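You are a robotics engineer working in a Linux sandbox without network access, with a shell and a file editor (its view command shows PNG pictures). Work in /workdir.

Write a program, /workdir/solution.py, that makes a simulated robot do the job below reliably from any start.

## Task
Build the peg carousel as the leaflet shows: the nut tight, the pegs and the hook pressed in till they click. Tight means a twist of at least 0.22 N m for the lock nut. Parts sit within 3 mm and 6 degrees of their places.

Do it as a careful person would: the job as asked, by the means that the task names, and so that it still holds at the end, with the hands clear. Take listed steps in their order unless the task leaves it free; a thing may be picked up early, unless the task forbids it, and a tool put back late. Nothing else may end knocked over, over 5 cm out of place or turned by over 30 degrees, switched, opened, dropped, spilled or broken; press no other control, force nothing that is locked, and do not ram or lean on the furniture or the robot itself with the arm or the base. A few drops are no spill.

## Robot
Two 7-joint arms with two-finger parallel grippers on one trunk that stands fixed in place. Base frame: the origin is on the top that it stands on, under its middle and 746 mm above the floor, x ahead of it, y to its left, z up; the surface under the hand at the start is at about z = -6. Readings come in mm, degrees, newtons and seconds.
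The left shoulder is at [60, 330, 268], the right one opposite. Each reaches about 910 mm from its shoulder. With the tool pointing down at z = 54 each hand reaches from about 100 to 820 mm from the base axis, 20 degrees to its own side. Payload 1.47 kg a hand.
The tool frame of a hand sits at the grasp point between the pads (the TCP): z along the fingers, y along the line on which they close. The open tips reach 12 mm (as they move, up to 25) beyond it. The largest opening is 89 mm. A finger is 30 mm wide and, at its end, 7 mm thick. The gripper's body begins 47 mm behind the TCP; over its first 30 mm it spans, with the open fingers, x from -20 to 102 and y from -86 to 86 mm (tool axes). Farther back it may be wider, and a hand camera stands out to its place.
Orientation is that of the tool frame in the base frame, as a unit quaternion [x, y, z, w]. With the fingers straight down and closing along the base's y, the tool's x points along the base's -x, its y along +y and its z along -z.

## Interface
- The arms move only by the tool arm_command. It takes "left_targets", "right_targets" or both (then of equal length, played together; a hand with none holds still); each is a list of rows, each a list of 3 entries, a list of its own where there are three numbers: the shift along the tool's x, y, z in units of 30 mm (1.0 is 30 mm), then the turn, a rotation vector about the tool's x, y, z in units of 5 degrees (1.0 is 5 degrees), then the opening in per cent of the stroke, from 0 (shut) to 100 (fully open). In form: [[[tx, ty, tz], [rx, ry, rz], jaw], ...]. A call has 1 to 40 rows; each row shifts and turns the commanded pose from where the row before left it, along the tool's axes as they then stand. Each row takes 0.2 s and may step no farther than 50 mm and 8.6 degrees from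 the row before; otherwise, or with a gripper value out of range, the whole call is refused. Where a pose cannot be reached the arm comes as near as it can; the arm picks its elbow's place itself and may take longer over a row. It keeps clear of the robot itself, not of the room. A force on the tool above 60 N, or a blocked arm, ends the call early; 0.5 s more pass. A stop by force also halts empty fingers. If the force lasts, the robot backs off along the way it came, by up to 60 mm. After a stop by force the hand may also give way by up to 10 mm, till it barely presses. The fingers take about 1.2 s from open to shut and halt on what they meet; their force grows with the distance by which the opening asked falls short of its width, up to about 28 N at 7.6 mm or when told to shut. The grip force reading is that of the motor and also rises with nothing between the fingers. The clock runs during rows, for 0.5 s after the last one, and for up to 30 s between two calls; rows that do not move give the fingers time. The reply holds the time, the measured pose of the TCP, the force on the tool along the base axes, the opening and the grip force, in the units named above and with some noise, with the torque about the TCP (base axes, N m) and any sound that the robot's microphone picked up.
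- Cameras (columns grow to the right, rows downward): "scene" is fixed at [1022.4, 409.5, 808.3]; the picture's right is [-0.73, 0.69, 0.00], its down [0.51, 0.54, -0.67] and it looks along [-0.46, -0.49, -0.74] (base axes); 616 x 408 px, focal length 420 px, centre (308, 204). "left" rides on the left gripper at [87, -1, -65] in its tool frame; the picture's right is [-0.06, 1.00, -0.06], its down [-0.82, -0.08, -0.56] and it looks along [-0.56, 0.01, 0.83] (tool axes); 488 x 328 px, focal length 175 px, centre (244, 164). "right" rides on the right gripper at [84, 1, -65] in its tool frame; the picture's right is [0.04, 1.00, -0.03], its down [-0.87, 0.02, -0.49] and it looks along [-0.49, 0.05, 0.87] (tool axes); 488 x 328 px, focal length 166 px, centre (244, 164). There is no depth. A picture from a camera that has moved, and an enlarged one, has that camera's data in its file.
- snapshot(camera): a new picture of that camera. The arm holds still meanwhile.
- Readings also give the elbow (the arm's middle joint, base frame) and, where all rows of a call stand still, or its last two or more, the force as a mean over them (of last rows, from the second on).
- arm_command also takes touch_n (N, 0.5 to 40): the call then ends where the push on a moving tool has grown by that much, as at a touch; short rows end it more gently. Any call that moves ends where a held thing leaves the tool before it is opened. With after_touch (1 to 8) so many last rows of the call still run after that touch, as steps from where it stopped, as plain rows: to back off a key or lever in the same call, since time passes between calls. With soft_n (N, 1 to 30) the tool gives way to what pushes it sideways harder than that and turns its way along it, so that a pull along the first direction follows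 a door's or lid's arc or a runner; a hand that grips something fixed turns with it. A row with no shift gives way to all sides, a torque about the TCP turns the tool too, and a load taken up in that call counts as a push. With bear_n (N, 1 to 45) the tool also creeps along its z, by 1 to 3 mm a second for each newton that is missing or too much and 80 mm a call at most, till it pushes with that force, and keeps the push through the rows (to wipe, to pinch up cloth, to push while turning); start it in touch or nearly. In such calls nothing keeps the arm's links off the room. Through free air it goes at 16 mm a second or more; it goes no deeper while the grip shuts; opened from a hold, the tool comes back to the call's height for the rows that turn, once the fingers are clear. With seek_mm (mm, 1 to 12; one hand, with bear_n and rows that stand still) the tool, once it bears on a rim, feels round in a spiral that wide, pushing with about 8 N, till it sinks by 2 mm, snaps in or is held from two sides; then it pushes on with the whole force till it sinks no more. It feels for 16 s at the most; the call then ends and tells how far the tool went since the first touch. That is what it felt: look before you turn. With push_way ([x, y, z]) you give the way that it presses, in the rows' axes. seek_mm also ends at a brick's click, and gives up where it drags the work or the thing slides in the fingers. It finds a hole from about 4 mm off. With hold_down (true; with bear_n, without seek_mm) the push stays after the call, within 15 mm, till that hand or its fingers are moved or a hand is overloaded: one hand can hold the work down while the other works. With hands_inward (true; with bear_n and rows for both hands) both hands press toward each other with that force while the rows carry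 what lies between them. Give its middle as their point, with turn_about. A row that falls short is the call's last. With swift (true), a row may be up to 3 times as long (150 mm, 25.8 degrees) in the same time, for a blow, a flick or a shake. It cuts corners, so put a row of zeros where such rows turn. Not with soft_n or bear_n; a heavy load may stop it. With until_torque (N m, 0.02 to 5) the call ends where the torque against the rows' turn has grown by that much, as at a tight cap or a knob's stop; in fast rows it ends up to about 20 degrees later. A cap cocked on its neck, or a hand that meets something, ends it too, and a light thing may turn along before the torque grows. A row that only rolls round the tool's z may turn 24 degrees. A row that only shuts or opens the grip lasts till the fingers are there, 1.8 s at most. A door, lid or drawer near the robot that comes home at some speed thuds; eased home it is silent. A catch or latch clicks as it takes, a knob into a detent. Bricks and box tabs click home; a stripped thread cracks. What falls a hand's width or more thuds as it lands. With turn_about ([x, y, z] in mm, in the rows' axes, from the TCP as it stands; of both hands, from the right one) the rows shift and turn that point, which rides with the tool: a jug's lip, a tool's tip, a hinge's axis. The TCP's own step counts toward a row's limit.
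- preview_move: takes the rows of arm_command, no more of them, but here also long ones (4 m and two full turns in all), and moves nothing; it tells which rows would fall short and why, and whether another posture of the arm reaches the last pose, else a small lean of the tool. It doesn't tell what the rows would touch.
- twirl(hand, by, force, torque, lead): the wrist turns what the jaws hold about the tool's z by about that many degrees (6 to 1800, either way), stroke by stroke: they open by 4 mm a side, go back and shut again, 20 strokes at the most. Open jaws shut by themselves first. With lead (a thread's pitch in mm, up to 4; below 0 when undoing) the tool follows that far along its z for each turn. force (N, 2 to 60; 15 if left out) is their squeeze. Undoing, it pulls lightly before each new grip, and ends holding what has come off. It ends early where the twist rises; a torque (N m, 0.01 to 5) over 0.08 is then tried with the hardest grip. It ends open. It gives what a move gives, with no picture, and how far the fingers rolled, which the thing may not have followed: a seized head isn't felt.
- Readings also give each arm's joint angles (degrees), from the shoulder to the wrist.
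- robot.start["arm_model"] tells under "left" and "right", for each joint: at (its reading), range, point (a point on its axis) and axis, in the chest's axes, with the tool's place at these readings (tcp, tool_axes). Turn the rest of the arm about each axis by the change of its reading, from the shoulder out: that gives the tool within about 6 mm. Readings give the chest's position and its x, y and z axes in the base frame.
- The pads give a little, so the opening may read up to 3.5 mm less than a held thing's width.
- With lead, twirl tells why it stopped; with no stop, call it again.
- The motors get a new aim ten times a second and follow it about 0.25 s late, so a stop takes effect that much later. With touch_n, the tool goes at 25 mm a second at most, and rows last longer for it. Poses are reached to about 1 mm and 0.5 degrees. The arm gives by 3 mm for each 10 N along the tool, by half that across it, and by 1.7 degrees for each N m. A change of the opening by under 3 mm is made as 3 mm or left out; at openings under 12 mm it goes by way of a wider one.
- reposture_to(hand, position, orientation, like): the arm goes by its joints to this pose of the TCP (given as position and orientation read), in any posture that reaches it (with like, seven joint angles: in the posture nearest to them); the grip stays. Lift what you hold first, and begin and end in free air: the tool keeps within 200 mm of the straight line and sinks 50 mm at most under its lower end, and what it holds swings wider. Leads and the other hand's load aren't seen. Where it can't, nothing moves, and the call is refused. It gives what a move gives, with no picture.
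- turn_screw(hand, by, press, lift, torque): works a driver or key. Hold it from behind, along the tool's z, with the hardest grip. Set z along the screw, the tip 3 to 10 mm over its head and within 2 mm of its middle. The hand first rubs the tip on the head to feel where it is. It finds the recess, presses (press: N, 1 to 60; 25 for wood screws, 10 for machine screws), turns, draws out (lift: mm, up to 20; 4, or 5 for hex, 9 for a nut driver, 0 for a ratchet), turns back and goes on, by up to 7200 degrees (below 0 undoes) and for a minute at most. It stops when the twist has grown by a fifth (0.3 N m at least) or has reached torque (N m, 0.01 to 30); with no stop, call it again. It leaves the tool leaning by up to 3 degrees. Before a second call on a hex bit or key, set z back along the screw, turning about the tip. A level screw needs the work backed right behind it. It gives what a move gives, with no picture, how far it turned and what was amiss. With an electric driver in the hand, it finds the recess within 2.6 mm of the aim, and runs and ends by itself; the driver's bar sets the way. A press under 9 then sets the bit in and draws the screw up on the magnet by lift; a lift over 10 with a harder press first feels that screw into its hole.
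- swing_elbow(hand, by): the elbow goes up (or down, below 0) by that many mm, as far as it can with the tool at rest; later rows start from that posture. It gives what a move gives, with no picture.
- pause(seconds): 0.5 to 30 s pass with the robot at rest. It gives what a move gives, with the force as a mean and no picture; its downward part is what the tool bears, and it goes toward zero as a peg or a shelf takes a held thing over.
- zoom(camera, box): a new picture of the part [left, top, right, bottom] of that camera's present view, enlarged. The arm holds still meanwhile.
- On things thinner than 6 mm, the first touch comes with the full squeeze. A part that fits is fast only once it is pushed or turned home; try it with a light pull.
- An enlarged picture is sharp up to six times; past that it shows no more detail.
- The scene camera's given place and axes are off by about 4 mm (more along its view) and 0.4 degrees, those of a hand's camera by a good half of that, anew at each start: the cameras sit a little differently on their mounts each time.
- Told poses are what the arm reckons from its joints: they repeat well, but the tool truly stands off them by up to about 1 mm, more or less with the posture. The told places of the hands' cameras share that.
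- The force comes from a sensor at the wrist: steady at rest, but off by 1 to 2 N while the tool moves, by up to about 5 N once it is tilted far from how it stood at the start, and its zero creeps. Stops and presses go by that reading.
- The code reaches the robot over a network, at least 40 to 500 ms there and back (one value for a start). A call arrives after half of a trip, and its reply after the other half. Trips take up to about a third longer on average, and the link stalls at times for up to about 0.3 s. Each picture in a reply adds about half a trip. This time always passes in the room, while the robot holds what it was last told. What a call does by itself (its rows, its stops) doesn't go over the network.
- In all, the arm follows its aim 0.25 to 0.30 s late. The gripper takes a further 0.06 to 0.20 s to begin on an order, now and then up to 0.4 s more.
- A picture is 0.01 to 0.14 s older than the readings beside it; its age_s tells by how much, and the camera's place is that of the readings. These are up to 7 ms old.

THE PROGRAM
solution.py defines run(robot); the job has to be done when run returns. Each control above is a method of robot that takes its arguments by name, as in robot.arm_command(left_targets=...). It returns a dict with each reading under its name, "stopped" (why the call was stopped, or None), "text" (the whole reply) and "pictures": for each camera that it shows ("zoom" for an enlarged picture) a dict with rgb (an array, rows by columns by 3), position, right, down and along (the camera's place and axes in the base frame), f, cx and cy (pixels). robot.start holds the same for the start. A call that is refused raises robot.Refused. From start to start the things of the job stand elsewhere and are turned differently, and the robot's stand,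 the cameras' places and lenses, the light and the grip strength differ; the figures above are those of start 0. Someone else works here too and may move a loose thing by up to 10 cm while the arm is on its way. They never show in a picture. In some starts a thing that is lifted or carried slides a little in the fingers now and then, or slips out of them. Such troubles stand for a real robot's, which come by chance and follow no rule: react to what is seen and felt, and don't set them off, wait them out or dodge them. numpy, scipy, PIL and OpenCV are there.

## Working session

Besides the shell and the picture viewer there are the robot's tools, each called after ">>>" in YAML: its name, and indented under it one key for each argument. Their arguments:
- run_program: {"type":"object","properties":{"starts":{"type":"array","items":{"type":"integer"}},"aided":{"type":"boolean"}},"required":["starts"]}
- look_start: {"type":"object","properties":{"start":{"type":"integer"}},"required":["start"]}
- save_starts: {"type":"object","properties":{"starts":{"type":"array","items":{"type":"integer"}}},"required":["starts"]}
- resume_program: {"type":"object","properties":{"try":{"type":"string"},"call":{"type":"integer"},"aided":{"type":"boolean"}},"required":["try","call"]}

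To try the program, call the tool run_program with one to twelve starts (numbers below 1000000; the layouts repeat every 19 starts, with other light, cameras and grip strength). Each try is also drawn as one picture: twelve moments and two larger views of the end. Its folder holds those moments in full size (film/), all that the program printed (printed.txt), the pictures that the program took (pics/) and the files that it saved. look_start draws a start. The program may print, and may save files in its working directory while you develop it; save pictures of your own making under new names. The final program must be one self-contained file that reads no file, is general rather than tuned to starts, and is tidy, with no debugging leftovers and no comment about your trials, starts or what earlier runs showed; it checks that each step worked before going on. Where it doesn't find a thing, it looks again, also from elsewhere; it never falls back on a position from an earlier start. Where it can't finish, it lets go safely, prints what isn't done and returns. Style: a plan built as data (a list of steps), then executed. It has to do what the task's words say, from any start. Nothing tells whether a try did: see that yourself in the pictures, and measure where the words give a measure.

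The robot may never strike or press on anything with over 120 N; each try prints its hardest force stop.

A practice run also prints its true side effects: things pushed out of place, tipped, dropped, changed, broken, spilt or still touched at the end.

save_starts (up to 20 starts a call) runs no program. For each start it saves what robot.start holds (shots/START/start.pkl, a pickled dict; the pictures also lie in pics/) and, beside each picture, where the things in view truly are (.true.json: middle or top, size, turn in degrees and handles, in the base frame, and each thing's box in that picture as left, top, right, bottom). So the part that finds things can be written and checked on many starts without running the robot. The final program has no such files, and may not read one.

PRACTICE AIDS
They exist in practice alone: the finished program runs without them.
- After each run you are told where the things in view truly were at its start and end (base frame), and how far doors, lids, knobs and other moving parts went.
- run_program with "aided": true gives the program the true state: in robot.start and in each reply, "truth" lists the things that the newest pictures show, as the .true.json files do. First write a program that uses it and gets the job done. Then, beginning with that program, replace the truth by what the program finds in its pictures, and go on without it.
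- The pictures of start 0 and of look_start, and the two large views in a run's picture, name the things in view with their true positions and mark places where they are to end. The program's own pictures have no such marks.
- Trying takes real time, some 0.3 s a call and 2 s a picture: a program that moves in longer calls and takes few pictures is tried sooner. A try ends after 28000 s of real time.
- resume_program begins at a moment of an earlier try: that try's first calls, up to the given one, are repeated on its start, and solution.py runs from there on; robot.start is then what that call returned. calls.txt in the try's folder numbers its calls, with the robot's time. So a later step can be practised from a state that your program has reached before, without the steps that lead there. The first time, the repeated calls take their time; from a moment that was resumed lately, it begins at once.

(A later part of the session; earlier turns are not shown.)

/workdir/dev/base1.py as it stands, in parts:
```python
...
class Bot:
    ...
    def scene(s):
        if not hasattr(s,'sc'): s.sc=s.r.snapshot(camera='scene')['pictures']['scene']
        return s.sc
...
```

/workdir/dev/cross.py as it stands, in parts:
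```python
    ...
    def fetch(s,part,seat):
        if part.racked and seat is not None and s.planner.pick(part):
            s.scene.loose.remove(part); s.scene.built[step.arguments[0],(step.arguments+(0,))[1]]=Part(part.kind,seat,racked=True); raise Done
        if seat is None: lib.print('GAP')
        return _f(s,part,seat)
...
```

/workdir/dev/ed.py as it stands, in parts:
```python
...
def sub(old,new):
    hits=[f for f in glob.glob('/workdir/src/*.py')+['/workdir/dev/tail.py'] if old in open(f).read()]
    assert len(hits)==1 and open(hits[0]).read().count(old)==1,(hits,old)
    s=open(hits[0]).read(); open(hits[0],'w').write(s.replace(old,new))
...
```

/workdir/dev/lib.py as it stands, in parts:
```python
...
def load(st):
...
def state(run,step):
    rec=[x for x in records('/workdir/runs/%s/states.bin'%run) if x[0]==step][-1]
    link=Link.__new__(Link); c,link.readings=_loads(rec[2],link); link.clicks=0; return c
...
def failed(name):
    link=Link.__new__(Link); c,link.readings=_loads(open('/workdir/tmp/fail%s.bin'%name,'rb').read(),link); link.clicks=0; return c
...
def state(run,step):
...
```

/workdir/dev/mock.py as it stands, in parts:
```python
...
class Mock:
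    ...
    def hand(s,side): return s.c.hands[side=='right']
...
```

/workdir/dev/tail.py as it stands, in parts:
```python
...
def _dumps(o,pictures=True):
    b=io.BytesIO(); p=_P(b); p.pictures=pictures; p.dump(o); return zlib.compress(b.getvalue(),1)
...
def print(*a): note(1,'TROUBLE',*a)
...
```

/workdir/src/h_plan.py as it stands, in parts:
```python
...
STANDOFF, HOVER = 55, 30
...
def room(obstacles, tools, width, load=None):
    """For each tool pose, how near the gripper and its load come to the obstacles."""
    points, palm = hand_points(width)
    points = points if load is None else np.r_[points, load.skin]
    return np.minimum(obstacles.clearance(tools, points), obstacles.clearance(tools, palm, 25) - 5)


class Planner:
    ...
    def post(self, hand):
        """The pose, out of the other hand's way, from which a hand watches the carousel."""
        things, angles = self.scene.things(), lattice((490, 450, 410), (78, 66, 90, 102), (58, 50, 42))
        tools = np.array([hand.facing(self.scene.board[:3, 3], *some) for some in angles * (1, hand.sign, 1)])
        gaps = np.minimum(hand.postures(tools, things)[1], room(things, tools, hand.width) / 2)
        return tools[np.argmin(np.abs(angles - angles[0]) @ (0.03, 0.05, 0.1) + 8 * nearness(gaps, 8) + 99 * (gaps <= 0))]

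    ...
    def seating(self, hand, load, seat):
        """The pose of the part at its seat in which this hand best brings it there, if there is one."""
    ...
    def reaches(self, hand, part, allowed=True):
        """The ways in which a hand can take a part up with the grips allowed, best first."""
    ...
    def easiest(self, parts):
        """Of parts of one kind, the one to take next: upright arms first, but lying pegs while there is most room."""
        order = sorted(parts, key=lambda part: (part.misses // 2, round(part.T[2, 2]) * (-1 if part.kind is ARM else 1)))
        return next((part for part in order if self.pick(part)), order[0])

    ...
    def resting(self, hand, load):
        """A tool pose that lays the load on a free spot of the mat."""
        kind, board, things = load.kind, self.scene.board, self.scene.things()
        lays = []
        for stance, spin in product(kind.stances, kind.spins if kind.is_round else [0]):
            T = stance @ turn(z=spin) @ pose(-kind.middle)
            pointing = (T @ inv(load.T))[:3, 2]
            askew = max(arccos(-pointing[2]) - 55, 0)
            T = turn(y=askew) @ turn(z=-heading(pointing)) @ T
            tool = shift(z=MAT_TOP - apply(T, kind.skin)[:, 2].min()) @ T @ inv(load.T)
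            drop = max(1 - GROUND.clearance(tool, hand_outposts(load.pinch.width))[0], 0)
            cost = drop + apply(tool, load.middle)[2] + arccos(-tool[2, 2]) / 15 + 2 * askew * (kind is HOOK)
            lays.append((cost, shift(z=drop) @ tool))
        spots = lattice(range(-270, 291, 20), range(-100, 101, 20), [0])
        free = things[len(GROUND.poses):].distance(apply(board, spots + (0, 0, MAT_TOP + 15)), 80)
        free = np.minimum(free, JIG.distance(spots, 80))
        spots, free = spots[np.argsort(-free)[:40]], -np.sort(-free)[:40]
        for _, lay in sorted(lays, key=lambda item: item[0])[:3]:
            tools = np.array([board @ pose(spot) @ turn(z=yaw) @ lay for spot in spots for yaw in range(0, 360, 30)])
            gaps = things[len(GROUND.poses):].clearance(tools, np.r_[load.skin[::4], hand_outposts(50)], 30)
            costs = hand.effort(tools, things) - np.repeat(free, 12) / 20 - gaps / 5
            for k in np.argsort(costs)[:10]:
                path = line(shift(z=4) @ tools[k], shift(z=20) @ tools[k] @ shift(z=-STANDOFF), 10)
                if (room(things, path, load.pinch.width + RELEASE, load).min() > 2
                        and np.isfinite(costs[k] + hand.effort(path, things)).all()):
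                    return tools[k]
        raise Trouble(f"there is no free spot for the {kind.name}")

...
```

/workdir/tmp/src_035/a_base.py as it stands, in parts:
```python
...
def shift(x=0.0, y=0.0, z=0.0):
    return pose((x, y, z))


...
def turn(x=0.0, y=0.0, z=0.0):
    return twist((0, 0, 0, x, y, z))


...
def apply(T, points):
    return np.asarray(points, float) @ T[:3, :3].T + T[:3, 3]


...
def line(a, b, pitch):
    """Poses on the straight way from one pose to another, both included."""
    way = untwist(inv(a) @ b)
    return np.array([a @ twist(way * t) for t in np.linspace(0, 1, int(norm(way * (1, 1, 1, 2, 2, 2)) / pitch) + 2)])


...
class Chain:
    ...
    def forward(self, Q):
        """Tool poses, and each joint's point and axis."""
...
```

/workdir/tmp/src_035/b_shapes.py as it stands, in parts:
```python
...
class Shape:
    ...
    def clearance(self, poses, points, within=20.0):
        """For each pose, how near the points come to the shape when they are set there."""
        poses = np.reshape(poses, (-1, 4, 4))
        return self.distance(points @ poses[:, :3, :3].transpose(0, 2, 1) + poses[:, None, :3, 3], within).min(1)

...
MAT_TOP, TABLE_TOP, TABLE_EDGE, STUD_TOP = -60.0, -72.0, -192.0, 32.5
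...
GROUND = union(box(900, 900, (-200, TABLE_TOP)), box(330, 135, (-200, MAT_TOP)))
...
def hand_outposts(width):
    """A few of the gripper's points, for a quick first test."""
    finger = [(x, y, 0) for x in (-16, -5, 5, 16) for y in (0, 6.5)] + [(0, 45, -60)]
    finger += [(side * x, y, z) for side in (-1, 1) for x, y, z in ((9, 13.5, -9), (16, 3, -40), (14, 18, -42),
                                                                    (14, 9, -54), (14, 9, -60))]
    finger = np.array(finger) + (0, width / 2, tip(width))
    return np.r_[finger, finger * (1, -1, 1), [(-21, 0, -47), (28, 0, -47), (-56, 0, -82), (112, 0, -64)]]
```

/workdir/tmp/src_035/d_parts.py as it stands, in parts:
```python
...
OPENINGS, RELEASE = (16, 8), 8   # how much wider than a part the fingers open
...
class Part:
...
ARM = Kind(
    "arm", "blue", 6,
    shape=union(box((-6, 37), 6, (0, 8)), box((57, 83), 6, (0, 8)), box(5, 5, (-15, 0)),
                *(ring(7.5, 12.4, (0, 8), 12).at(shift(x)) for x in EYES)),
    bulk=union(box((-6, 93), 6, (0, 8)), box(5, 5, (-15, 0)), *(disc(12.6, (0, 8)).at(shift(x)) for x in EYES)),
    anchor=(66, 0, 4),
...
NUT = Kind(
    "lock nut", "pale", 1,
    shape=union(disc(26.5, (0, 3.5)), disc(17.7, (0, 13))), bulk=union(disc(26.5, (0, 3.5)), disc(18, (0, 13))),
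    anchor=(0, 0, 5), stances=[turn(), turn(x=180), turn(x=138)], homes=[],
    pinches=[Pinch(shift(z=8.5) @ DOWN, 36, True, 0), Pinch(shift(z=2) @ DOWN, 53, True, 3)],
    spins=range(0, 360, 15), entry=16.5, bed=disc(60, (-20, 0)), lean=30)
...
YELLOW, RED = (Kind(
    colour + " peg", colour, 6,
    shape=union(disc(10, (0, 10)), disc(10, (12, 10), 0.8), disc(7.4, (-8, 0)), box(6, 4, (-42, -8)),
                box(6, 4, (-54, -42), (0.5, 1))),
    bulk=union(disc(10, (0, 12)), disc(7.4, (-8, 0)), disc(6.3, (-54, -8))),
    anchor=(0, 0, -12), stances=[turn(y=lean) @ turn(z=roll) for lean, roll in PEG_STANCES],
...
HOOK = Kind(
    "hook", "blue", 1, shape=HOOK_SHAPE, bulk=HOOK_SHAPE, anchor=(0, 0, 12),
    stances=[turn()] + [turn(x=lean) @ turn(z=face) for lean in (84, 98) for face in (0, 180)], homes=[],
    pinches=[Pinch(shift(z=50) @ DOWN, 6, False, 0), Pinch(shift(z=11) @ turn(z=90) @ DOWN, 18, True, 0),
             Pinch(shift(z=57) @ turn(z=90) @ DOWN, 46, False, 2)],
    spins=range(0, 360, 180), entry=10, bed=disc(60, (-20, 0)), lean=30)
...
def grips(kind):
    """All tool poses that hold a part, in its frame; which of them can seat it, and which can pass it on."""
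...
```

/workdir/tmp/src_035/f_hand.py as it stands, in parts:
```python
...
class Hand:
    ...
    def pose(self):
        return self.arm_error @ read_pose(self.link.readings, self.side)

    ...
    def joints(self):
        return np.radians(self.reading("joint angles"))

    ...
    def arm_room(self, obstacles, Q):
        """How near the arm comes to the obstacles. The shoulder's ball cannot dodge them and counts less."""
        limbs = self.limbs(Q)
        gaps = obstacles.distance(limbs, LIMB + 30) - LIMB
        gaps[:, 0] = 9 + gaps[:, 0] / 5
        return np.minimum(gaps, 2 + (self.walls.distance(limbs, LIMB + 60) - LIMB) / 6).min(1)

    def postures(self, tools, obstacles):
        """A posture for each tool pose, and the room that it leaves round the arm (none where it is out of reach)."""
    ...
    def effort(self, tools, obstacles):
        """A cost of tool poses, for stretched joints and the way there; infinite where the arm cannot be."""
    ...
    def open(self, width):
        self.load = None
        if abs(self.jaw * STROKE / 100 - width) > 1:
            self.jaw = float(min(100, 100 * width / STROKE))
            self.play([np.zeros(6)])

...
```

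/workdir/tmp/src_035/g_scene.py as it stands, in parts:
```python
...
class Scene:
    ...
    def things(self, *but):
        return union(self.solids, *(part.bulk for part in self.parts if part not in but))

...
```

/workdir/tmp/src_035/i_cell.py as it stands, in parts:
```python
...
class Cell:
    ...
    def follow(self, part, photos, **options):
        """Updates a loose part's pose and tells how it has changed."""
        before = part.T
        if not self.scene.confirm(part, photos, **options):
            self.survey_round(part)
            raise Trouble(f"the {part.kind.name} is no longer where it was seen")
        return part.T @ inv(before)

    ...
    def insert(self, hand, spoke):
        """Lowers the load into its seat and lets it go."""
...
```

```bash
cd /workdir && cat dev/mock.py; cat dev/cross.py; cat dev/tail.py
```

```text
"""kinematic mock: perception always agrees, no contacts"""
import lib
from lib import *
class Mock:
    class Refused(Exception): pass
    def __init__(s,c): s.c=c; s.n=0; c.link.robot=s
    def out(s,**k): s.n+=1; return dict(s.c.link.readings,**{'stopped':None,'heard':None,**k})
    def hand(s,side): return s.c.hands[side=='right']
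    def set(s,h,T,Q=None):
        if Q is None:
            Q=h.chain.follow(h.joints,[T])[0]
        s.c.link.readings.update({h.side+'_position':T[:3,3],h.side+'_orientation':Rotation.from_matrix(T[:3,:3]).as_quat(),h.side+'_joint angles':np.degrees(Q)})
    def arm_command(s,left_targets=None,right_targets=None,**k):
        h=s.c.hands[left_targets is None]; T=read_pose(s.c.link.readings,h.side); rows=left_targets or right_targets
        assert len(rows)<=40
        for t,r,j in rows: T=T@twist(np.r_[np.array(t)*30,np.array(r)*5]); assert 0<=j<=100
        s.set(h,T); w=h.side+'_gripper_width'
        if j>0: s.c.link.readings[w]=j*.888
        elif not h.load: s.c.link.readings[w]=getattr(h,'want',0)
        return s.out(heard='snap' if k.get('touch_n',0)>20 else None)
    def reposture_to(s,hand,position,orientation,like):
        s.set(s.hand(hand),pose(position,Rotation.from_quat(orientation).as_matrix()),np.radians(like)); return s.out()
    def pause(s,**k): return s.out()
_g=Hand.grasp
def grasp(self,part,pinch,*a): self.want=pinch.width; _g(self,part,pinch,*a); self.want=0
Hand.grasp=grasp
Hand.photograph=lambda self,*a,**k: self.view(self.pose)
Scene.refit=lambda self,part,*a,**k: part.T
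Scene.inspect=lambda *a: None
Cell.survey=lambda *a: None
_r=Cell.rake
def rake(self,part,hand,reach,top,way):
    _p=Cell.put_down; Cell.put_down=lambda *a: None
    try: _r(self,part,hand,reach,top,way); lib.print("TOP") if top else 0
    finally: Cell.put_down=_p
    d=(way[4]-way[3])[:3,3]; part.T=pose(d*(1-5/norm(d)))@part.T
Cell.rake=rake
def tighten(self): self.planner.screwing(); self.scene.built[NUT,0].T=self.scene.hub@shift(z=NUT_HOME); self.stand_clear()
PLAN[:]=[Step(p.name,tighten) if p.action is Cell.tighten else p for p in PLAN]
def latest(st,step=3):
    rs=[r for r in sorted(glob.glob('/workdir/runs/*_start*/states.bin')) if int(r.split('_start')[1].split('/')[0])%19==st and any(x[0]==step for x in records(r))]
    return rs[-1].split('/')[-2] if rs else None
if __name__=='__main__':
  for a in sys.argv[1:] or map(str,range(19)):
    run=a if '_' in a else latest(int(a))
    if not run: continue
    c=state(run,3) if '_' in a else fresh(int(a)); m=Mock(c); c.expected=20
    if a=='6': q=max((q for q in c.scene.loose if q.kind is RED and not q.racked),key=lambda q:q.middle[1]); q.T=c.scene.board@shift(242,-42,-50)@turn(z=202)@turn(y=87)
    out=[]; t0=time.time(); lib.print=lambda t: out.append(t.replace('set in ','').replace('the ','').replace(' peg',''))
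    if os.environ.get('V'): lib.VERBOSE=1; lib.print=print
    for step in PLAN[3:]:
        b=lib._dumps((c,c.link.readings),False)
        try: ok=attempt(c,step)
        except KeyError: continue
        if not ok:
            kind=step.arguments[0] if step.arguments else None; c0=lib._loads(b,c.link)[0]
            out.append('FAIL '+str([apply(inv(c.scene.board),q.middle).round().tolist() for q in c0.scene.loose if q.kind is kind])); open('/workdir/tmp/fail%s_%d.bin'%(a,PLAN.index(step)),'wb').write(b)
            if sum('FAIL' in o for o in out)>2: break
    print(run,'%.0fs'%(time.time()-t0),m.n,' | '.join(dict.fromkeys(out)),flush=True)
"""new layouts mixed from the parts of the 19 known ones, with jitter; usage: cross.py 'range(a,b)'"""
import stress,lib
from stress import *
D=pickle.load(open('/workdir/tmp/dist2.pkl','rb')); K={k.name:k for k in KINDS}
POOL={k:[T for _,ps in D.values() for n,T,r in ps if n==k and not r and not('peg' in n and apply(T,RED.middle)[2]>-45)] for k in K}
POOL['red peg']=POOL['yellow peg']=POOL['red peg']+POOL['yellow peg']
ALL=[r for r,ps in D.values() if len(ps)==20 and r[:3]>='029']
def build(seed):
    if seed>=1000: run=D[seed-1000][0]; c=prepared(run,3) if run[:3]>='027' else fresh(seed-1000); c.expected=len(c.scene.loose); return run,c
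    rng=np.random.default_rng(seed); run=ALL[rng.integers(len(ALL))]; c=prepared(run,3); sc=c.scene; B=sc.board
    c2=prepared(ALL[rng.integers(len(ALL))],3)
    src=[Part(p.kind,B@inv(c2.scene.board)@p.T,racked=p.racked) for p in c2.scene.loose]
    sc.loose=[p for p in src if p.racked]
    for p in sorted((p for p in src if not p.racked),key=lambda p:p.kind not in(NUT,HOOK)):
        while True:
            T=POOL[p.kind.name][rng.integers(len(POOL[p.kind.name]))]; m=apply(T,p.kind.middle)
            d0=sc.jig.distance(apply(B@T,p.kind.skin)).min()
            if not(p.kind is HOOK and T[2,2]>.9): T=pose(m+np.r_[rng.normal(0,7,2),0])@turn(z=rng.normal(0,14)+180*rng.integers(2))@pose(-m)@T
            q=Part(p.kind,B@T); d=sc.jig.distance(q.skin).min()
            if min(d0,0)-.3<d<max(d0,0)+1 and JIG.distance(apply(T,p.kind.skin)).min()>-1 and union(*sc.furniture,*[o.bulk for o in sc.loose]).distance(q.skin).min()>1: break
        sc.loose.append(q)
    c.expected=20
    return run,c
if __name__=='__main__':
    if os.environ.get('NOTOP'):
        _s=Planner.stroke; Planner.stroke=lambda s,h,l,p,top: None if top else _s(s,h,l,p,top)
    Cell.press=lambda *a: None
    PLAN[:]=[Step(p.name,Cell.press) if p.name.startswith('press') else p for p in PLAN]
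    class Done(BaseException): pass
    _f=Cell.fetch
    def fetch(s,part,seat):
        if part.racked and seat is not None and s.planner.pick(part):
            s.scene.loose.remove(part); s.scene.built[step.arguments[0],(step.arguments+(0,))[1]]=Part(part.kind,seat,racked=True); raise Done
        if seat is None: lib.print('GAP')
        return _f(s,part,seat)
    Cell.fetch=fetch
    for seed in eval(sys.argv[1]):
        run,c=build(seed); Mock(c); out=[]; t0=time.time()
        for step in PLAN[3:38]:
            b=lib._dumps((c,c.link.readings),False); cur=[]
            def pr(t):
                cur.append(t); out.append(t.replace('set in ','').replace('the ','').replace(' peg',''))
                if sum('get at' in o for o in cur)>3: raise StopIteration
            lib.print=pr
            try: ok=attempt(c,step)
            except StopIteration: ok=False
            except Done: ok=True
            if not ok:
                kind=step.arguments[0] if step.arguments else None
                out.append('FAIL@%d '%PLAN.index(step)+str([apply(inv(c.scene.board),q.middle).round().tolist() for q in c.scene.loose if q.kind is kind]))
                open('/workdir/tmp/failx%d.bin'%seed,'wb').write(b); break
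        print(seed,run[9:],'%.0fs'%(time.time()-t0),' | '.join(o for o in dict.fromkeys(out) if 'anew' not in o),flush=True)


# ---- development harness
import pickle, io, time, base64, zlib, traceback, builtins
_G=globals(); _S=dict(calls=0,t0=time.time(),cell=None,keeps=[],truth={},n=0)
_log=open('log.txt','w')
def _fmt(x):
    if isinstance(x,(float,np.floating)): return '%.2f'%x
    if isinstance(x,np.ndarray): return '['+' '.join('%.2f'%v if abs(v)<10 else '%.1f'%v for v in x.ravel())+']'
    return str(x)
class _P(pickle.Pickler):
    def persistent_id(s,o):
        if isinstance(o,Kind): return ('kind',KINDS.index(o))
        if isinstance(o,type) and _G.get(o.__name__) is o and o.__name__ not in ('Rotation','partial','product','islice'): return ('class',o.__name__)
        if isinstance(o,Link): return ('link',0)
        if isinstance(o,np.ndarray) and o.dtype==np.uint8 and o.ndim==3:
            if not s.pictures: return ('zeros',o.shape)
            return ('jpg',cv2.imencode('.jpg',o,[cv2.IMWRITE_JPEG_QUALITY,97,cv2.IMWRITE_JPEG_SAMPLING_FACTOR,cv2.IMWRITE_JPEG_SAMPLING_FACTOR_444])[1].tobytes())
        if isinstance(o,dict) and o and set(o)<={'blue','red','white','yellow','pale'}: return ('empty',0)
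class _U(pickle.Unpickler):
    def persistent_load(s,p):
        k,v=p
        return KINDS[v] if k=='kind' else _G[v] if k=='class' else s.link if k=='link' else np.zeros(v,np.uint8) if k=='zeros' else {} if k=='empty' else cv2.imdecode(np.frombuffer(v,np.uint8),1)
def _dumps(o,pictures=True):
    b=io.BytesIO(); p=_P(b); p.pictures=pictures; p.dump(o); return zlib.compress(b.getvalue(),1)
def _loads(b,link=None):
    u=_U(io.BytesIO(zlib.decompress(b))); u.link=link; return u.load()
def note(level,*a,keep=None,truth=None):
    if keep is not None:
        with open('keeps.bin','ab') as f: pickle.dump((a[0],_dumps(keep)),f)
        a+=('#%d'%_S['n'],); _S['n']+=1
    if truth is not None and _S['truth'] and truth.kind in (ARM,YELLOW,RED):
        c=apply(truth.T,(50,0,-3.5) if truth.kind is ARM else (0,0,-21))
        a+=('truth',min((np.array(t['centre'])-c for t in _S['truth']),key=norm))
    text=' '.join(map(_fmt,a))
    _log.write('%4d %4d %s%s\n'%(time.time()-_S['t0'],_S['calls'],'  '*level,text)); _log.flush()
    if level==0: builtins.print(text[:150])
def print(*a): note(1,'TROUBLE',*a)
_call=Link.call
def _logged(self,name,**k):
    _S['calls']+=1
    r=_call(self,name,**k)
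    if r.get('truth') and name=='zoom': _S['truth']=r['truth']
    if name!='zoom':
        h=k.get('hand') or ('left' if 'left_targets' in k else 'right')
        note(3,name[:6],h[0],len(k.get(h+'_targets',[])),{a:b for a,b in k.items() if a in('touch_n','bear_n','seek_mm','until_torque')} or '',np.array(r[h+'_position']),'F',np.array(r[h+'_contact_force']),'Tz',r[h+'_torque'][2],'w',r[h+'_gripper_width'],'J',np.int32(r[h+'_joint angles']).tolist(),(r['stopped'] or '')[:110],{a:b for a,b in r.items() if not a.startswith(('left','right','chest','stopped')) and a not in('text','pictures','truth','time')} or '')
    return r
Link.call=_logged
_attempt=attempt
def attempt(cell,step):
    i=PLAN.index(step)
    if i<_S.get('first',0): return True
    with open('states.bin','ab') as f: pickle.dump((i,_S['calls'],_dumps((cell,{k:v for k,v in cell.link.readings.items() if k!='pictures'}),False)),f)
    if i>=STOP: return True
    note(1,'==== STEP',i,step.name,'t',cell.link.readings['time'])
    try: ok=_attempt(cell,step)
    except Exception: ok=False; note(1,traceback.format_exc()); builtins.print(i,traceback.format_exc()[-150:])
    if not ok: note(0,'FAILED',i)
    return ok or (i>12 and not STRICT)
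_run=run; _Cell=Cell
def run(robot):
    if RESUME:
        _S['first'],_S['calls'],b=pickle.loads(base64.b64decode(RESUME))
        cell=_loads(b,Link(robot))[0]
        Cell.__init__=lambda self,robot: self.__dict__.update(cell.__dict__)
    try: _run(robot)
    except Exception: note(1,traceback.format_exc()); builtins.print(traceback.format_exc()[-700:])
    builtins.print('end',int(time.time()-_S['t0']),'s',_S['calls'],'calls')
```

```bash
cd /workdir && export OMP_NUM_THREADS=1 OPENBLAS_NUM_THREADS=1 && diff tmp/src_034/h_plan.py src/h_plan.py | tail -30; cat > tmp/r1.py <<'E'
import sys; sys.path.insert(0,'/workdir/dev')
import mock,lib
from mock import *
c=state('036_start30',28); m=Mock(c); lib.VERBOSE=1
sc=c.scene; P=c.planner
print([(p.kind.name,apply(inv(sc.board),p.middle).round(),p.racked) for p in sc.loose])
seat=sc.seat(RED,5)
part=P.easiest([p for p in sc.loose if p.kind is RED])
for h in c.hands:
    r=next(P.reaches(h,part),None); print(h.side,r and r.cost)
    rs=list(islice(P.reaches(h,part,grips(RED).seats),25)); print(len(rs),[P.seating(h,r.load,seat) is not None for r in rs])
h=c.fetch(part,seat)
print(h.side,h.load.T)
open('/workdir/tmp/failr30.bin','wb').write(lib._dumps((c,c.link.readings),False))
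try: print(P.resting(h,h.load))
except Trouble as e: print(e)
try: c.insert(h,5)
except Trouble as e: print(e)
E
python tmp/r1.py
```

```text
>                 yield from ((hands[0], reach, False) for reach in islice(self.reaches(hands[0], arm, allowed), 1))
>         yield from ((hand, None, True) for hand in hands)
> 
294,296c338,340
<         """A hand and its stroke to rake a part out; and, if fingers will not do, its reach for an arm to rake with."""
<         for hand in self.by_side(part):
<             way = self.stroke(hand, None, part)
---
>         """The first of these means that has a stroke, and that stroke."""
>         for hand, reach, on_top in self.rakes(part):
>             way = self.stroke(hand, reach and reach.load, part, on_top)
298,304c342
<                 return hand, way, None
<         if RAKE in self.scene.built and (NUT, 0) not in self.scene.built:
<             hand = self.by_side(part)[0]
<             for reach in islice(self.reaches(hand, self.scene.built[RAKE], grips(ARM).pinches == 1), 0, 12, 3):
<                 way = self.stroke(hand, reach.load, part)
<                 if way is not None:
<                     return hand, way, reach
---
>                 return hand, reach, on_top, way
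330c368,369
<                 if np.isfinite(costs[k]) and room(things, path, load.pinch.width + RELEASE, load).min() > 2:
---
>                 if (room(things, path, load.pinch.width + RELEASE, load).min() > 2
>                         and np.isfinite(costs[k] + hand.effort(path, things)).all()):
351c390
<         body = busy.shape_at(tool, busy.postures(tool, self.scene.things())[0][0])
---
>         body = self.body(busy, tool)
[('red peg', array([296., 104., -21.]), True), ('red peg', array([296.,  58., -21.]), True), ('hook', array([ 196., -101.,  -52.]), False), ('red peg', array([200.,  12., -21.]), True)]
left 1.977775497799246
25 [False, False, False, False, False, False, False, False, False, False, False, False, False, False, False, False, False, False, False, False, False, False, False, False, False]
right 3.529868328674663
25 [True, True, True, True, True, True, True, True, True, True, True, True, True, True, True, True, True, True, True, True, True, True, True, True, True]
take red peg [296.41 104.3  -20.98] right cost 3.75 w 20 36 tilt 15.0 2 1
right [[  0.25  -0.93   0.26 -13.29]
 [ -0.97  -0.26   0.     0.  ]
 [  0.07  -0.25  -0.97  28.23]
 [  0.     0.     0.     1.  ]]
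[[  -0.73   -0.66    0.18  379.22]
 [  -0.28    0.53    0.8  -310.09]
 [  -0.62    0.53   -0.57   47.4 ]
 [   0.      0.      0.      1.  ]]
the right arm has no free way
```

```bash
cd /workdir && export OMP_NUM_THREADS=1 OPENBLAS_NUM_THREADS=1 && cat src/d_parts.py | sed -n 1,156p; cat > tmp/r2.py <<'E'
import sys; sys.path.insert(0,'/workdir/dev')
import mock,lib
from mock import *
c=failed('r30'); m=Mock(c); lib.VERBOSE=1
sc=c.scene; P=c.planner; hand=c.hands[1]; self=P
goal=P.post(hand)
print(hand.pose[:3,3], c.hands[0].pose[:3,3], P.post(c.hands[0])[:3,3])
obstacles, here = self.obstacles(hand), hand.pose
least = min(0, hand.arm_room(obstacles, hand.joints[None])[0] - 3); print('least',least, hand.arm_room(obstacles, hand.joints[None]))
levels = self.scene.board[2, 3] + np.array([-99, 90, 150, 220, 300])
for margin, back, level, pull in product((8,), (0, 90), levels, (0, 0.15, 0.3)):
    ends = [pose((hand.shoulder - T[:3, 3]) * (pull, pull, 0) * (level > T[2, 3]))
            @ shift(z=max(level - T[2, 3], 0)) @ T for T in np.array([here, goal]) @ shift(z=-back)]
    Q, free = hand.postures(ends, obstacles)
    Q[:1] = hand.chain.follow(hand.joints, ends[:1])
    if np.allclose(ends[0], here):
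        Q[0], free[0] = hand.joints, 1
    if free.min() <= least:
        print(back,round(level),pull,'free',free); continue
    swing = np.linspace(*Q, int(np.abs((Q[1] - Q[0]) * (20, 20, 10, 15, 8, 8, 4)).max()) + 3)
    path = np.r_[line(here, ends[0], 20), hand.chain.forward(swing)[0][1:-1], line(ends[1], goal, 20)]
    gaps = room(obstacles, path, hand.width, hand.load)
    gone = np.r_[0, np.cumsum(norm(np.diff(path[:, :3] * (60, 60, 60, 1), axis=0), axis=(1, 2)))]
    wanted = np.minimum(gaps[0] + 0.05 * gone, gaps[-1] + 0.05 * (gone[-1] - gone)).clip(max=margin) - 2
    print(back,round(level),pull,(gaps-wanted).min().round(1),(gaps-wanted).argmin(),len(gaps),hand.arm_room(obstacles, np.r_[swing, hand.chain.follow(Q[1], [goal])]).min().round(1))
E
python tmp/r2.py
```

```text
# ---------------------------------------------------------------- the parts

EYES = (47.2, 93.0)
OPENINGS, RELEASE = (16, 8), 8   # how much wider than a part the fingers open
THREAD_START, NUT_HOME, HOOK_HOME, LEAD = 16.0, 8.0, 22.5, 1.25

# A pair of faces to pinch: the frame's y is the closing line. A round one has the part's z as its axis.
Pinch = namedtuple("Pinch", "frame width is_round cost")
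Grips = namedtuple("Grips", "tools pinches costs groups seats passes")


@dataclass(eq=False)
class Kind:
    """What is known of a kind of part, in its own frame (z up when it is built in)."""

    name: str
    colour: str
    count: int
    shape: Shape
    bulk: Shape      # a simpler shape that holds it
    anchor: tuple    # a point well inside it
    stances: list    # the ways it may lie, apart from its heading
    homes: list      # its places in a rack
    pinches: list    # the first is the one to seat it by
    spins: range     # the turns about its z that give the same assembly
    entry: float     # how far above its seat it first meets the carousel
    bed: Shape       # what it sits on there
    lean: float      # how far the tool may lean while it seats it

    def __post_init__(self):
        self.skin = self.shape.skin(5)
        self.middle = (self.skin.min(0) + self.skin.max(0)) / 2
        self.is_round = len(self.spins) > 6
        self.proof = 0.5 if self.colour == "yellow" else 0.6   # the share of its outline that must show
        self.top = self.shape[self.shape.bounds[1][:, 2] > 1]


@dataclass(eq=False)
class Part:
    kind: Kind
    T: np.ndarray
    pinch: Pinch = None
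    racked: bool = False
    clicked: bool = False
    misses: int = 0

    @property
    def bulk(self):
        return self.kind.bulk.at(self.T)

    @property
    def skin(self):
        return apply(self.T, self.kind.skin)

    @property
    def middle(self):
        return apply(self.T, self.kind.middle)


ARM = Kind(
    "arm", "blue", 6,
    shape=union(box((-6, 37), 6, (0, 8)), box((57, 83), 6, (0, 8)), box(5, 5, (-15, 0)),
                *(ring(7.5, 12.4, (0, 8), 12).at(shift(x)) for x in EYES)),
    bulk=union(box((-6, 93), 6, (0, 8)), box(5, 5, (-15, 0)), *(disc(12.6, (0, 8)).at(shift(x)) for x in EYES)),
    anchor=(66, 0, 4),
    stances=[turn(y=pitch) @ turn(x=roll) for roll in (0, 90, 180, 270) for pitch in (-14, 0, 14)],
    homes=[shift(-296.3, y, -41.7) for y in (-105, -63, -21, 21, 63, 105)],
    pinches=[Pinch(shift(16, 0, 4) @ DOWN, 12, False, 0),
             Pinch(shift(EYES[1], 0, 4) @ DOWN, 25, True, 0.5),
             Pinch(shift(EYES[0], 0, 4) @ DOWN, 25, True, 3),
             Pinch(shift(88, 0, 4) @ turn(x=90), 8, False, 0),
             Pinch(shift(z=-9) @ turn(z=90) @ DOWN, 10, False, 4)],
    spins=range(1), entry=15, lean=30,
    bed=union(JIG, *(box((18, 130), 7, (0, 8)).at(turn(z=yaw)) for yaw in (-60, 60))).at(shift(-SOCKET_RADIUS)))
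NUT = Kind(
    "lock nut", "pale", 1,
    shape=union(disc(26.5, (0, 3.5)), disc(17.7, (0, 13))), bulk=union(disc(26.5, (0, 3.5)), disc(18, (0, 13))),
    anchor=(0, 0, 5), stances=[turn(), turn(x=180), turn(x=138)], homes=[],
    pinches=[Pinch(shift(z=8.5) @ DOWN, 36, True, 0), Pinch(shift(z=2) @ DOWN, 53, True, 3)],
    spins=range(0, 360, 15), entry=16.5, bed=disc(60, (-20, 0)), lean=30)
PEG_STANCES = ((76, 10), (76, 80), (94, 10), (94, 80), (45, 45), (0, 0))
YELLOW, RED = (Kind(
    colour + " peg", colour, 6,
    shape=union(disc(10, (0, 10)), disc(10, (12, 10), 0.8), disc(7.4, (-8, 0)), box(6, 4, (-42, -8)),
                box(6, 4, (-54, -42), (0.5, 1))),
    bulk=union(disc(10, (0, 12)), disc(7.4, (-8, 0)), disc(6.3, (-54, -8))),
    anchor=(0, 0, -12), stances=[turn(y=lean) @ turn(z=roll) for lean, roll in PEG_STANCES],
    homes=[shift(x, y) for y in (-34, 104, 12, 58) for x in (200, 248, 296)],
    pinches=[Pinch(shift(z=5) @ DOWN, 20, True, 0), Pinch(shift(z=-30) @ DOWN, 8, True, 0),
             Pinch(shift(z=-21) @ turn(x=90), 66, False, 2)],
    spins=range(0, 360, 15), entry=54, bed=disc(14, (-20, 0)), lean=45) for colour in ("yellow", "red"))
HOOK_SHAPE = union(disc(9, (0, 22.5)), wire(3, [(0, 22), (0, 29)] + [(20.5 * np.cos(a), 57 + 20.5 * np.sin(a))
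                                                                    for a in np.radians(np.linspace(212, -12, 11))]))
HOOK = Kind(
    "hook", "blue", 1, shape=HOOK_SHAPE, bulk=HOOK_SHAPE, anchor=(0, 0, 12),
    stances=[turn()] + [turn(x=lean) @ turn(z=face) for lean in (84, 98) for face in (0, 180)], homes=[],
    pinches=[Pinch(shift(z=50) @ DOWN, 6, False, 0), Pinch(shift(z=11) @ turn(z=90) @ DOWN, 18, True, 0),
             Pinch(shift(z=57) @ turn(z=90) @ DOWN, 46, False, 2)],
    spins=range(0, 360, 180), entry=10, bed=disc(60, (-20, 0)), lean=30)
KINDS = (ARM, NUT, YELLOW, RED, HOOK)


def pad_places(kind, pinch):
    """Pitch, side and depth of the fingertips at which the pads lie on a pinch alone, and what they cover of it."""
    plane = lattice(range(-22, 23), [pinch.width / 2 - 0.5], range(-32, 33))
    faces = plane[kind.shape.distance(apply(pinch.frame, plane)) < 0]
    whole = apply(inv(pinch.frame), kind.shape.skin(2))
    for pitch in range(0, 360, 15):
        (face_x, _, face_z), (x, y, z) = (apply(turn(y=-pitch), points).T for points in (faces, whole))
        wide = np.abs(y) > pinch.width / 2 + 0.8
        for side, depth in product(range(-20, 21, 4), (-14, -8, -4, -1.5, 0, 1.3, 2.6, 4, 6, 8, 11, 14)):
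            on = (np.abs(face_x - side) < 14.5) & (face_z < depth - 0.5) & (face_z > depth - 39)
            if on.sum() < 13 or (wide & (np.abs(x - side) < 18) & (z < depth + 1.5)).any() or z.min() < depth - 62:
                continue
            if not pinch.is_round or min(faces[on, 0].max(), -faces[on, 0].min()) >= 2:
                yield pitch, side, depth, on.sum(), abs(face_x[on].mean() - side) + 0.4 * (depth - face_z[on].mean())


@lru_cache(None)
def grips(kind):
    """All tool poses that hold a part, in its frame; which of them can seat it, and which can pass it on."""
    out, first = [], kind.pinches[0]
    wanted = box(16, first.width / 2 + 15, (-70, 3)).at(first.frame)
    for index, pinch in enumerate(kind.pinches):
        places, outposts = list(pad_places(kind, pinch)), hand_outposts(pinch.width)
        plenty = min(170, max(place[3] for place in places))
        for (pitch, side, depth, area, off), flip in product(places, (0, 1)):
            tool = pinch.frame @ turn(y=pitch) @ shift(side, 0, depth - tip(pinch.width)) @ turn(z=180 * flip)
            seats = (index == 0 and abs(wrap(pitch)) <= kind.lean and area > 0.5 * plenty
                     and kind.bed.clearance(tool, np.r_[outposts, hand_outposts(pinch.width + RELEASE)])[0] > 1.2)
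            passes = wanted.clearance(tool, outposts)[0] > 3
            if area > 0.3 * plenty:
                cost = pinch.cost + 4 * nearness(area, plenty) + 0.05 * off
                out.append((tool, index, cost, 1000 * index + pitch + flip, seats, passes))
    return Grips(*(np.array(column) for column in zip(*out)))


def levelled(T, pinch):
    """The pose into which level pads turn a part that lies askew."""
    frame = T @ pinch.frame
    if abs(frame[2, 1]) > 0.65:
        return T
    pitch = 15 * round(heading((frame[2, 2], -frame[2, 0])) / 15)
    return pose(frame[:3, 3]) @ turn(z=heading(frame[:, 1]) - 90) @ turn(y=pitch) @ inv(pinch.frame)


def squared(held, pinch):
    """A part's pose in the tool's frame, set as the shut pads make it lie."""
    frame = held @ pinch.frame
    line = frame[:3, 1] * np.sign(frame[1, 1])
    if pinch.is_round:
        line = np.array([0, 1, 0]) - held[1, 2] * held[:3, 2]
    spin = Rotation.align_vectors([(0, 1, 0)], [line])[0].as_matrix()
    return pose(frame[:3, 3] * (1, 0, 1), spin @ frame[:3, :3]) @ inv(pinch.frame)
[479.11 155.13 172.47] [570.53 141.08 336.03] [570.53 141.08 336.03]
least 0 [12.]
0 -27 0 -9.3 2 26 10.0
0 -27 0.15 -9.3 2 26 10.0
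0 -27 0.3 -9.3 2 26 10.0
0 162 0 -9.3 2 26 10.0
0 162 0.15 -9.3 2 26 10.0
0 162 0.3 -9.3 2 26 10.0
0 222 0 -14.8 3 28 10.0
0 222 0.15 -6.6 1 32 10.0
0 222 0.3 -5.5 1 36 10.0
0 292 0 -21.9 6 31 10.0
0 292 0.15 -13.9 2 34 10.0
0 292 0.3 -7.7 1 38 10.0
0 372 0 -22.1 6 37 9.7
0 372 0.15 -12.7 3 40 10.4
0 372 0.3 -12.3 2 46 10.9
90 -27 0 -18.9 5 57 -15.2
90 -27 0.15 -18.9 5 57 -15.2
90 -27 0.3 -18.9 5 57 -15.2
90 162 0 -18.9 5 57 -15.2
90 162 0.15 -18.9 5 57 -15.2
90 162 0.3 -18.9 5 57 -15.2
90 222 0 -18.9 5 57 -15.2
90 222 0.15 -18.9 5 57 -15.2
90 222 0.3 -18.9 5 57 -15.2
90 292 0 -18.5 5 59 -15.2
90 292 0.15 -10.8 2 61 -13.5
90 292 0.3 -7.7 1 64 -12.4
90 372 0 -23.0 7 63 -15.4
90 372 0.15 -14.1 3 64 -13.5
90 372 0.3 -11.0 2 67 -12.4
```

```bash
cd /workdir && export OMP_NUM_THREADS=1 OPENBLAS_NUM_THREADS=1 && cat > tmp/r3.py <<'E'
import sys; sys.path.insert(0,'/workdir/dev')
import mock,lib
from mock import *
rng=np.random.default_rng(int(sys.argv[1]) if len(sys.argv)>1 else 0)
from collections import Counter
N=Counter();F=Counter(); t0=time.time()
for run,step in (('036_start30',28),('036_start25',25),('036_start37',4),('036_start22',13)):
    c=state(run,step); m=Mock(c); P=c.planner
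    for i in range(24):
        kind=[RED,ARM,RED,HOOK,RED,NUT][i%6]; hand=c.hands[rng.integers(2)]; t=grips(kind)
        pi=rng.integers(len(kind.pinches)); ok=np.flatnonzero((t.pinches==pi)); ok=ok[np.argsort(t.costs[ok])[:len(ok)//2+1]]
        k=rng.choice(ok); pinch=kind.pinches[pi]
        T=inv(t.tools[k])@(turn(z=rng.uniform(0,360)) if kind.is_round else np.eye(4))
        pv=pose((T@pinch.frame)[:3,3]); T=pv@shift(rng.normal(0,1),0,rng.normal(0,1))@turn(y=rng.normal(0,5))@inv(pv)@T
        load=Part(kind,T,pinch); N[kind.name,pi]+=1
        try: tool=P.resting(hand,load)
        except Trouble: F[kind.name,pi]+=1; print(run,kind.name,pi,hand.side,'pitch',t.groups[k]%1000)
print(N,F,time.time()-t0)
E
python tmp/r3.py; grep -n "def hand_outposts" -A14 src/b_shapes.py; grep -n "def hand_points" -A10 src/b_shapes.py; grep -n "^GROUND" -A3 src/*.py
```

```text
036_start30 arm 2 left pitch 60
036_start30 hook 0 left pitch 255
036_start30 red peg 0 left pitch 16
036_start30 arm 3 left pitch 30
036_start30 red peg 0 left pitch 345
036_start30 red peg 0 left pitch 345
036_start25 red peg 2 left pitch 105
036_start37 red peg 1 left pitch 241
036_start37 red peg 0 right pitch 136
036_start37 red peg 0 right pitch 106
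Counter({('red peg', np.int64(2)): 19, ('red peg', np.int64(0)): 17, ('red peg', np.int64(1)): 12, ('lock nut', np.int64(1)): 9, ('lock nut', np.int64(0)): 7, ('hook', np.int64(2)): 7, ('hook', np.int64(1)): 5, ('arm', np.int64(1)): 5, ('hook', np.int64(0)): 4, ('arm', np.int64(4)): 4, ('arm', np.int64(3)): 3, ('arm', np.int64(0)): 3, ('arm', np.int64(2)): 1}) Counter({('red peg', np.int64(0)): 5, ('arm', np.int64(2)): 1, ('hook', np.int64(0)): 1, ('arm', np.int64(3)): 1, ('red peg', np.int64(2)): 1, ('red peg', np.int64(1)): 1}) 40.49197268486023
165:def hand_outposts(width):
166-    """A few of the gripper's points, for a quick first test."""
167-    finger = [(x, y, 0) for x in (-16, -5, 5, 16) for y in (0, 6.5)] + [(0, 45, -60)]
168-    finger += [(side * x, y, z) for side in (-1, 1) for x, y, z in ((9, 13.5, -9), (16, 3, -40), (14, 18, -42),
169-                                                                    (14, 9, -54), (14, 9, -60))]
170-    finger = np.array(finger) + (0, width / 2, tip(width))
171-    return np.r_[finger, finger * (1, -1, 1), [(-21, 0, -47), (28, 0, -47), (-56, 0, -82), (112, 0, -64)]]
158:def hand_points(width):
159-    """Points on the fingers and on the rest of the gripper."""
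160-    ends = both_sides(box(16, (0, 6.5), (-4, 0)).at(shift(0, width / 2, tip(width))))
161-    return np.r_[fingers(width).skin(9), ends.skin(4)], PALM_POINTS
162-
163-
164-@lru_cache(None)
165-def hand_outposts(width):
166-    """A few of the gripper's points, for a quick first test."""
167-    finger = [(x, y, 0) for x in (-16, -5, 5, 16) for y in (0, 6.5)] + [(0, 45, -60)]
168-    finger += [(side * x, y, z) for side in (-1, 1) for x, y, z in ((9, 13.5, -9), (16, 3, -40), (14, 18, -42),
src/b_shapes.py:116:GROUND = union(box(900, 900, (-200, TABLE_TOP)), box(330, 135, (-200, MAT_TOP)))
src/b_shapes.py-117-BEYOND = union(box((585, 999), 999, 999), box((-999, -720), 999, 999))   # the room past the table's ends
src/b_shapes.py-118-JIG = union(
src/b_shapes.py-119-    ring(89, 95, (MAT_TOP, 0), 20), disc(40, (MAT_TOP, -8)), disc(36, (-8, 0)),
```

```bash
cd /workdir && export OMP_NUM_THREADS=1 OPENBLAS_NUM_THREADS=1 && cat dev/ed.py && grep -n "def clearance" -A14 src/b_shapes.py && python - <<'E'
import sys; sys.path.insert(0,'dev')
from ed import *
sub('''        kind, board, things = load.kind, self.scene.board, self.scene.things()
        lays = []
''','''        kind, board, things = load.kind, self.scene.board, self.scene.things()
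        lays, widths = [], (load.pinch.width, load.pinch.width + OPENINGS[0])
''')
sub('''            drop = max(1 - GROUND.clearance(tool, hand_outposts(load.pinch.width))[0], 0)
''','''            drop = max(0, *(1 - room(GROUND, tool, width)[0] for width in widths))
''')
sub('''        for _, lay in sorted(lays, key=lambda item: item[0])[:3]:''','''        for _, lay in sorted(lays, key=lambda item: item[0])[:12]:''')
sub('''            for k in np.argsort(costs)[:10]:
                path = line(shift(z=4) @ tools[k], shift(z=20) @ tools[k] @ shift(z=-STANDOFF), 10)
                if (room(things, path, load.pinch.width + RELEASE, load).min() > 2
                        and np.isfinite(costs[k] + hand.effort(path, things)).all()):
                    return tools[k]
''','''            for k in np.argsort(costs)[:30]:
                path = line(shift(z=4) @ tools[k], shift(z=20) @ tools[k] @ shift(z=-STANDOFF), 10)
                if room(things, path, widths[1], load).min() > 2 and np.isfinite(costs[k] + hand.effort(path, things)).all():
                    return tools[k]
''')
E
cat > tmp/r3.py <<'E'
import sys; sys.path.insert(0,'/workdir/dev')
import mock,lib
from mock import *
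rng=np.random.default_rng(int(sys.argv[1]) if len(sys.argv)>1 else 0)
from collections import Counter
N=Counter();F=Counter(); t0=time.time(); H={}
for run,step in (('036_start30',28),('036_start25',25),('036_start37',4),('036_start22',13)):
    c=state(run,step); m=Mock(c); P=c.planner
    for i in range(36):
        kind=[RED,ARM,RED,HOOK,RED,NUT][i%6]; hand=c.hands[rng.integers(2)]; t=grips(kind)
        pi=int(rng.integers(len(kind.pinches))); ok=np.flatnonzero((t.pinches==pi)); ok=ok[np.argsort(t.costs[ok])[:len(ok)//2+1]]
        k=rng.choice(ok); pinch=kind.pinches[pi]
        T=inv(t.tools[k])@(turn(z=rng.uniform(0,360)) if kind.is_round else np.eye(4))
        pv=pose((T@pinch.frame)[:3,3]); T=pv@shift(rng.normal(0,1),0,rng.normal(0,1))@turn(y=rng.normal(0,5))@inv(pv)@T
        load=Part(kind,T,pinch); N[kind.name,pi]+=1
        try:
            tool=P.resting(hand,load); s=apply(inv(c.scene.board)@tool,load.skin)
            H.setdefault((kind.name,pi),[]).append((int(s[:,2].min()-MAT_TOP),int(t.groups[k]%1000),*s.mean(0)[:2].astype(int).tolist()))
        except Trouble: F[kind.name,pi]+=1; print(run,kind.name,pi,hand.side,'pitch',t.groups[k]%1000)
print(F,time.time()-t0)
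for k in sorted(H): print(k,sorted(H[k])[::-1][:5],len(H[k]))
E
python tmp/r3.py 0
```

```text
import glob
def sub(old,new):
    hits=[f for f in glob.glob('/workdir/src/*.py')+['/workdir/dev/tail.py'] if old in open(f).read()]
    assert len(hits)==1 and open(hits[0]).read().count(old)==1,(hits,old)
    s=open(hits[0]).read(); open(hits[0],'w').write(s.replace(old,new))
def between(a,b,new):
    """replace from a (incl.) up to b (excl.)"""
    hits=[f for f in glob.glob('/workdir/src/*.py')+['/workdir/dev/tail.py'] if a in open(f).read()]
    assert len(hits)==1 and open(hits[0]).read().count(a)==1,(hits,a)
    s=open(hits[0]).read(); i=s.index(a); j=s.index(b,i+1) if b else len(s); open(hits[0],'w').write(s[:i]+new+s[j:])
45:    def clearance(self, poses, points, within=20.0):
46-        """For each pose, how near the points come to the shape when they are set there."""
47-        poses = np.reshape(poses, (-1, 4, 4))
48-        return self.distance(points @ poses[:, :3, :3].transpose(0, 2, 1) + poses[:, None, :3, 3], within).min(1)
49-
50-    def hides(self, points, eye):
51-        """Which points cannot be seen from the eye."""
52-        if len(points) > 3000:
53-            return np.concatenate([self.hides(some, eye) for some in np.array_split(points, 2)])
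54-        start = self.local(eye)
55-        way = self.local(points) - start + 1e-9
56-        a, b = (-self.halves[:, None] - start) / way, (self.halves[:, None] - start) / way
57-        enter, leave = np.minimum(a, b).max(2), np.maximum(a, b).min(2)
58-        return ((enter < leave) & (enter > 0) & (enter < 1 - 6 / norm(points - eye, axis=1))).any(0)
59-
036_start30 red peg 0 left pitch 16
036_start22 red peg 1 left pitch 211
Counter({('red peg', 0): 1, ('red peg', 1): 1}) 89.93654179573059
('arm', 0) [(0, 285, 122, -43), (0, 256, -149, -107), (0, 256, -154, -105), (0, 255, -250, -101), (0, 1, -126, -105)] 5
('arm', 1) [(12, 166, 110, 104), (10, 196, 165, -99), (10, 151, -134, -99), (0, 91, 113, -106), (0, 91, -136, -96)] 7
('arm', 2) [(0, 165, 149, -106), (0, 60, 115, -104), (0, 16, 135, -102)] 3
('arm', 3) [(11, 30, -133, 92), (5, 166, 116, -104), (0, 211, 138, -100), (0, 210, -136, 4)] 4
('arm', 4) [(0, 211, -250, 75), (0, 210, 112, -96), (0, 181, -132, -96), (0, 165, -129, -95), (0, 90, 136, -95)] 5
('hook', 0) [(7, 255, 107, -79), (0, 346, 131, -99), (0, 331, -131, -99), (0, 331, -131, -100), (0, 76, 126, -100)] 6
('hook', 1) [(35, 136, -245, -81), (10, 226, 126, -76), (8, 76, 105, -98), (6, 301, -133, -103), (0, 300, 126, -96)] 9
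('hook', 2) [(48, 151, -125, -101), (3, 300, -151, 24), (0, 345, -130, -98), (0, 286, 111, -104), (0, 271, -133, -103)] 9
('lock nut', 0) [(0, 346, -130, -100), (0, 345, 110, -100), (0, 345, -129, -99), (0, 345, -130, -99), (0, 16, -130, 100)] 11
('lock nut', 1) [(16, 345, -130, -100), (10, 286, -130, -80), (8, 166, 130, -100), (8, 0, -129, -100), (7, 330, 109, -100)] 13
('red peg', 0) [(21, 225, -143, -44), (4, 136, -123, -95), (3, 136, -123, -95), (0, 345, 97, -98), (0, 345, 96, -104)] 27
('red peg', 1) [(12, 241, -149, 11), (6, 226, -122, -99), (6, 121, 102, -101), (4, 165, -102, -99), (4, 121, -126, -92)] 18
('red peg', 2) [(7, 0, 109, -108), (6, 346, 112, -72), (5, 330, -133, -92), (5, 316, 132, -72), (5, 16, -129, 107)] 25
```

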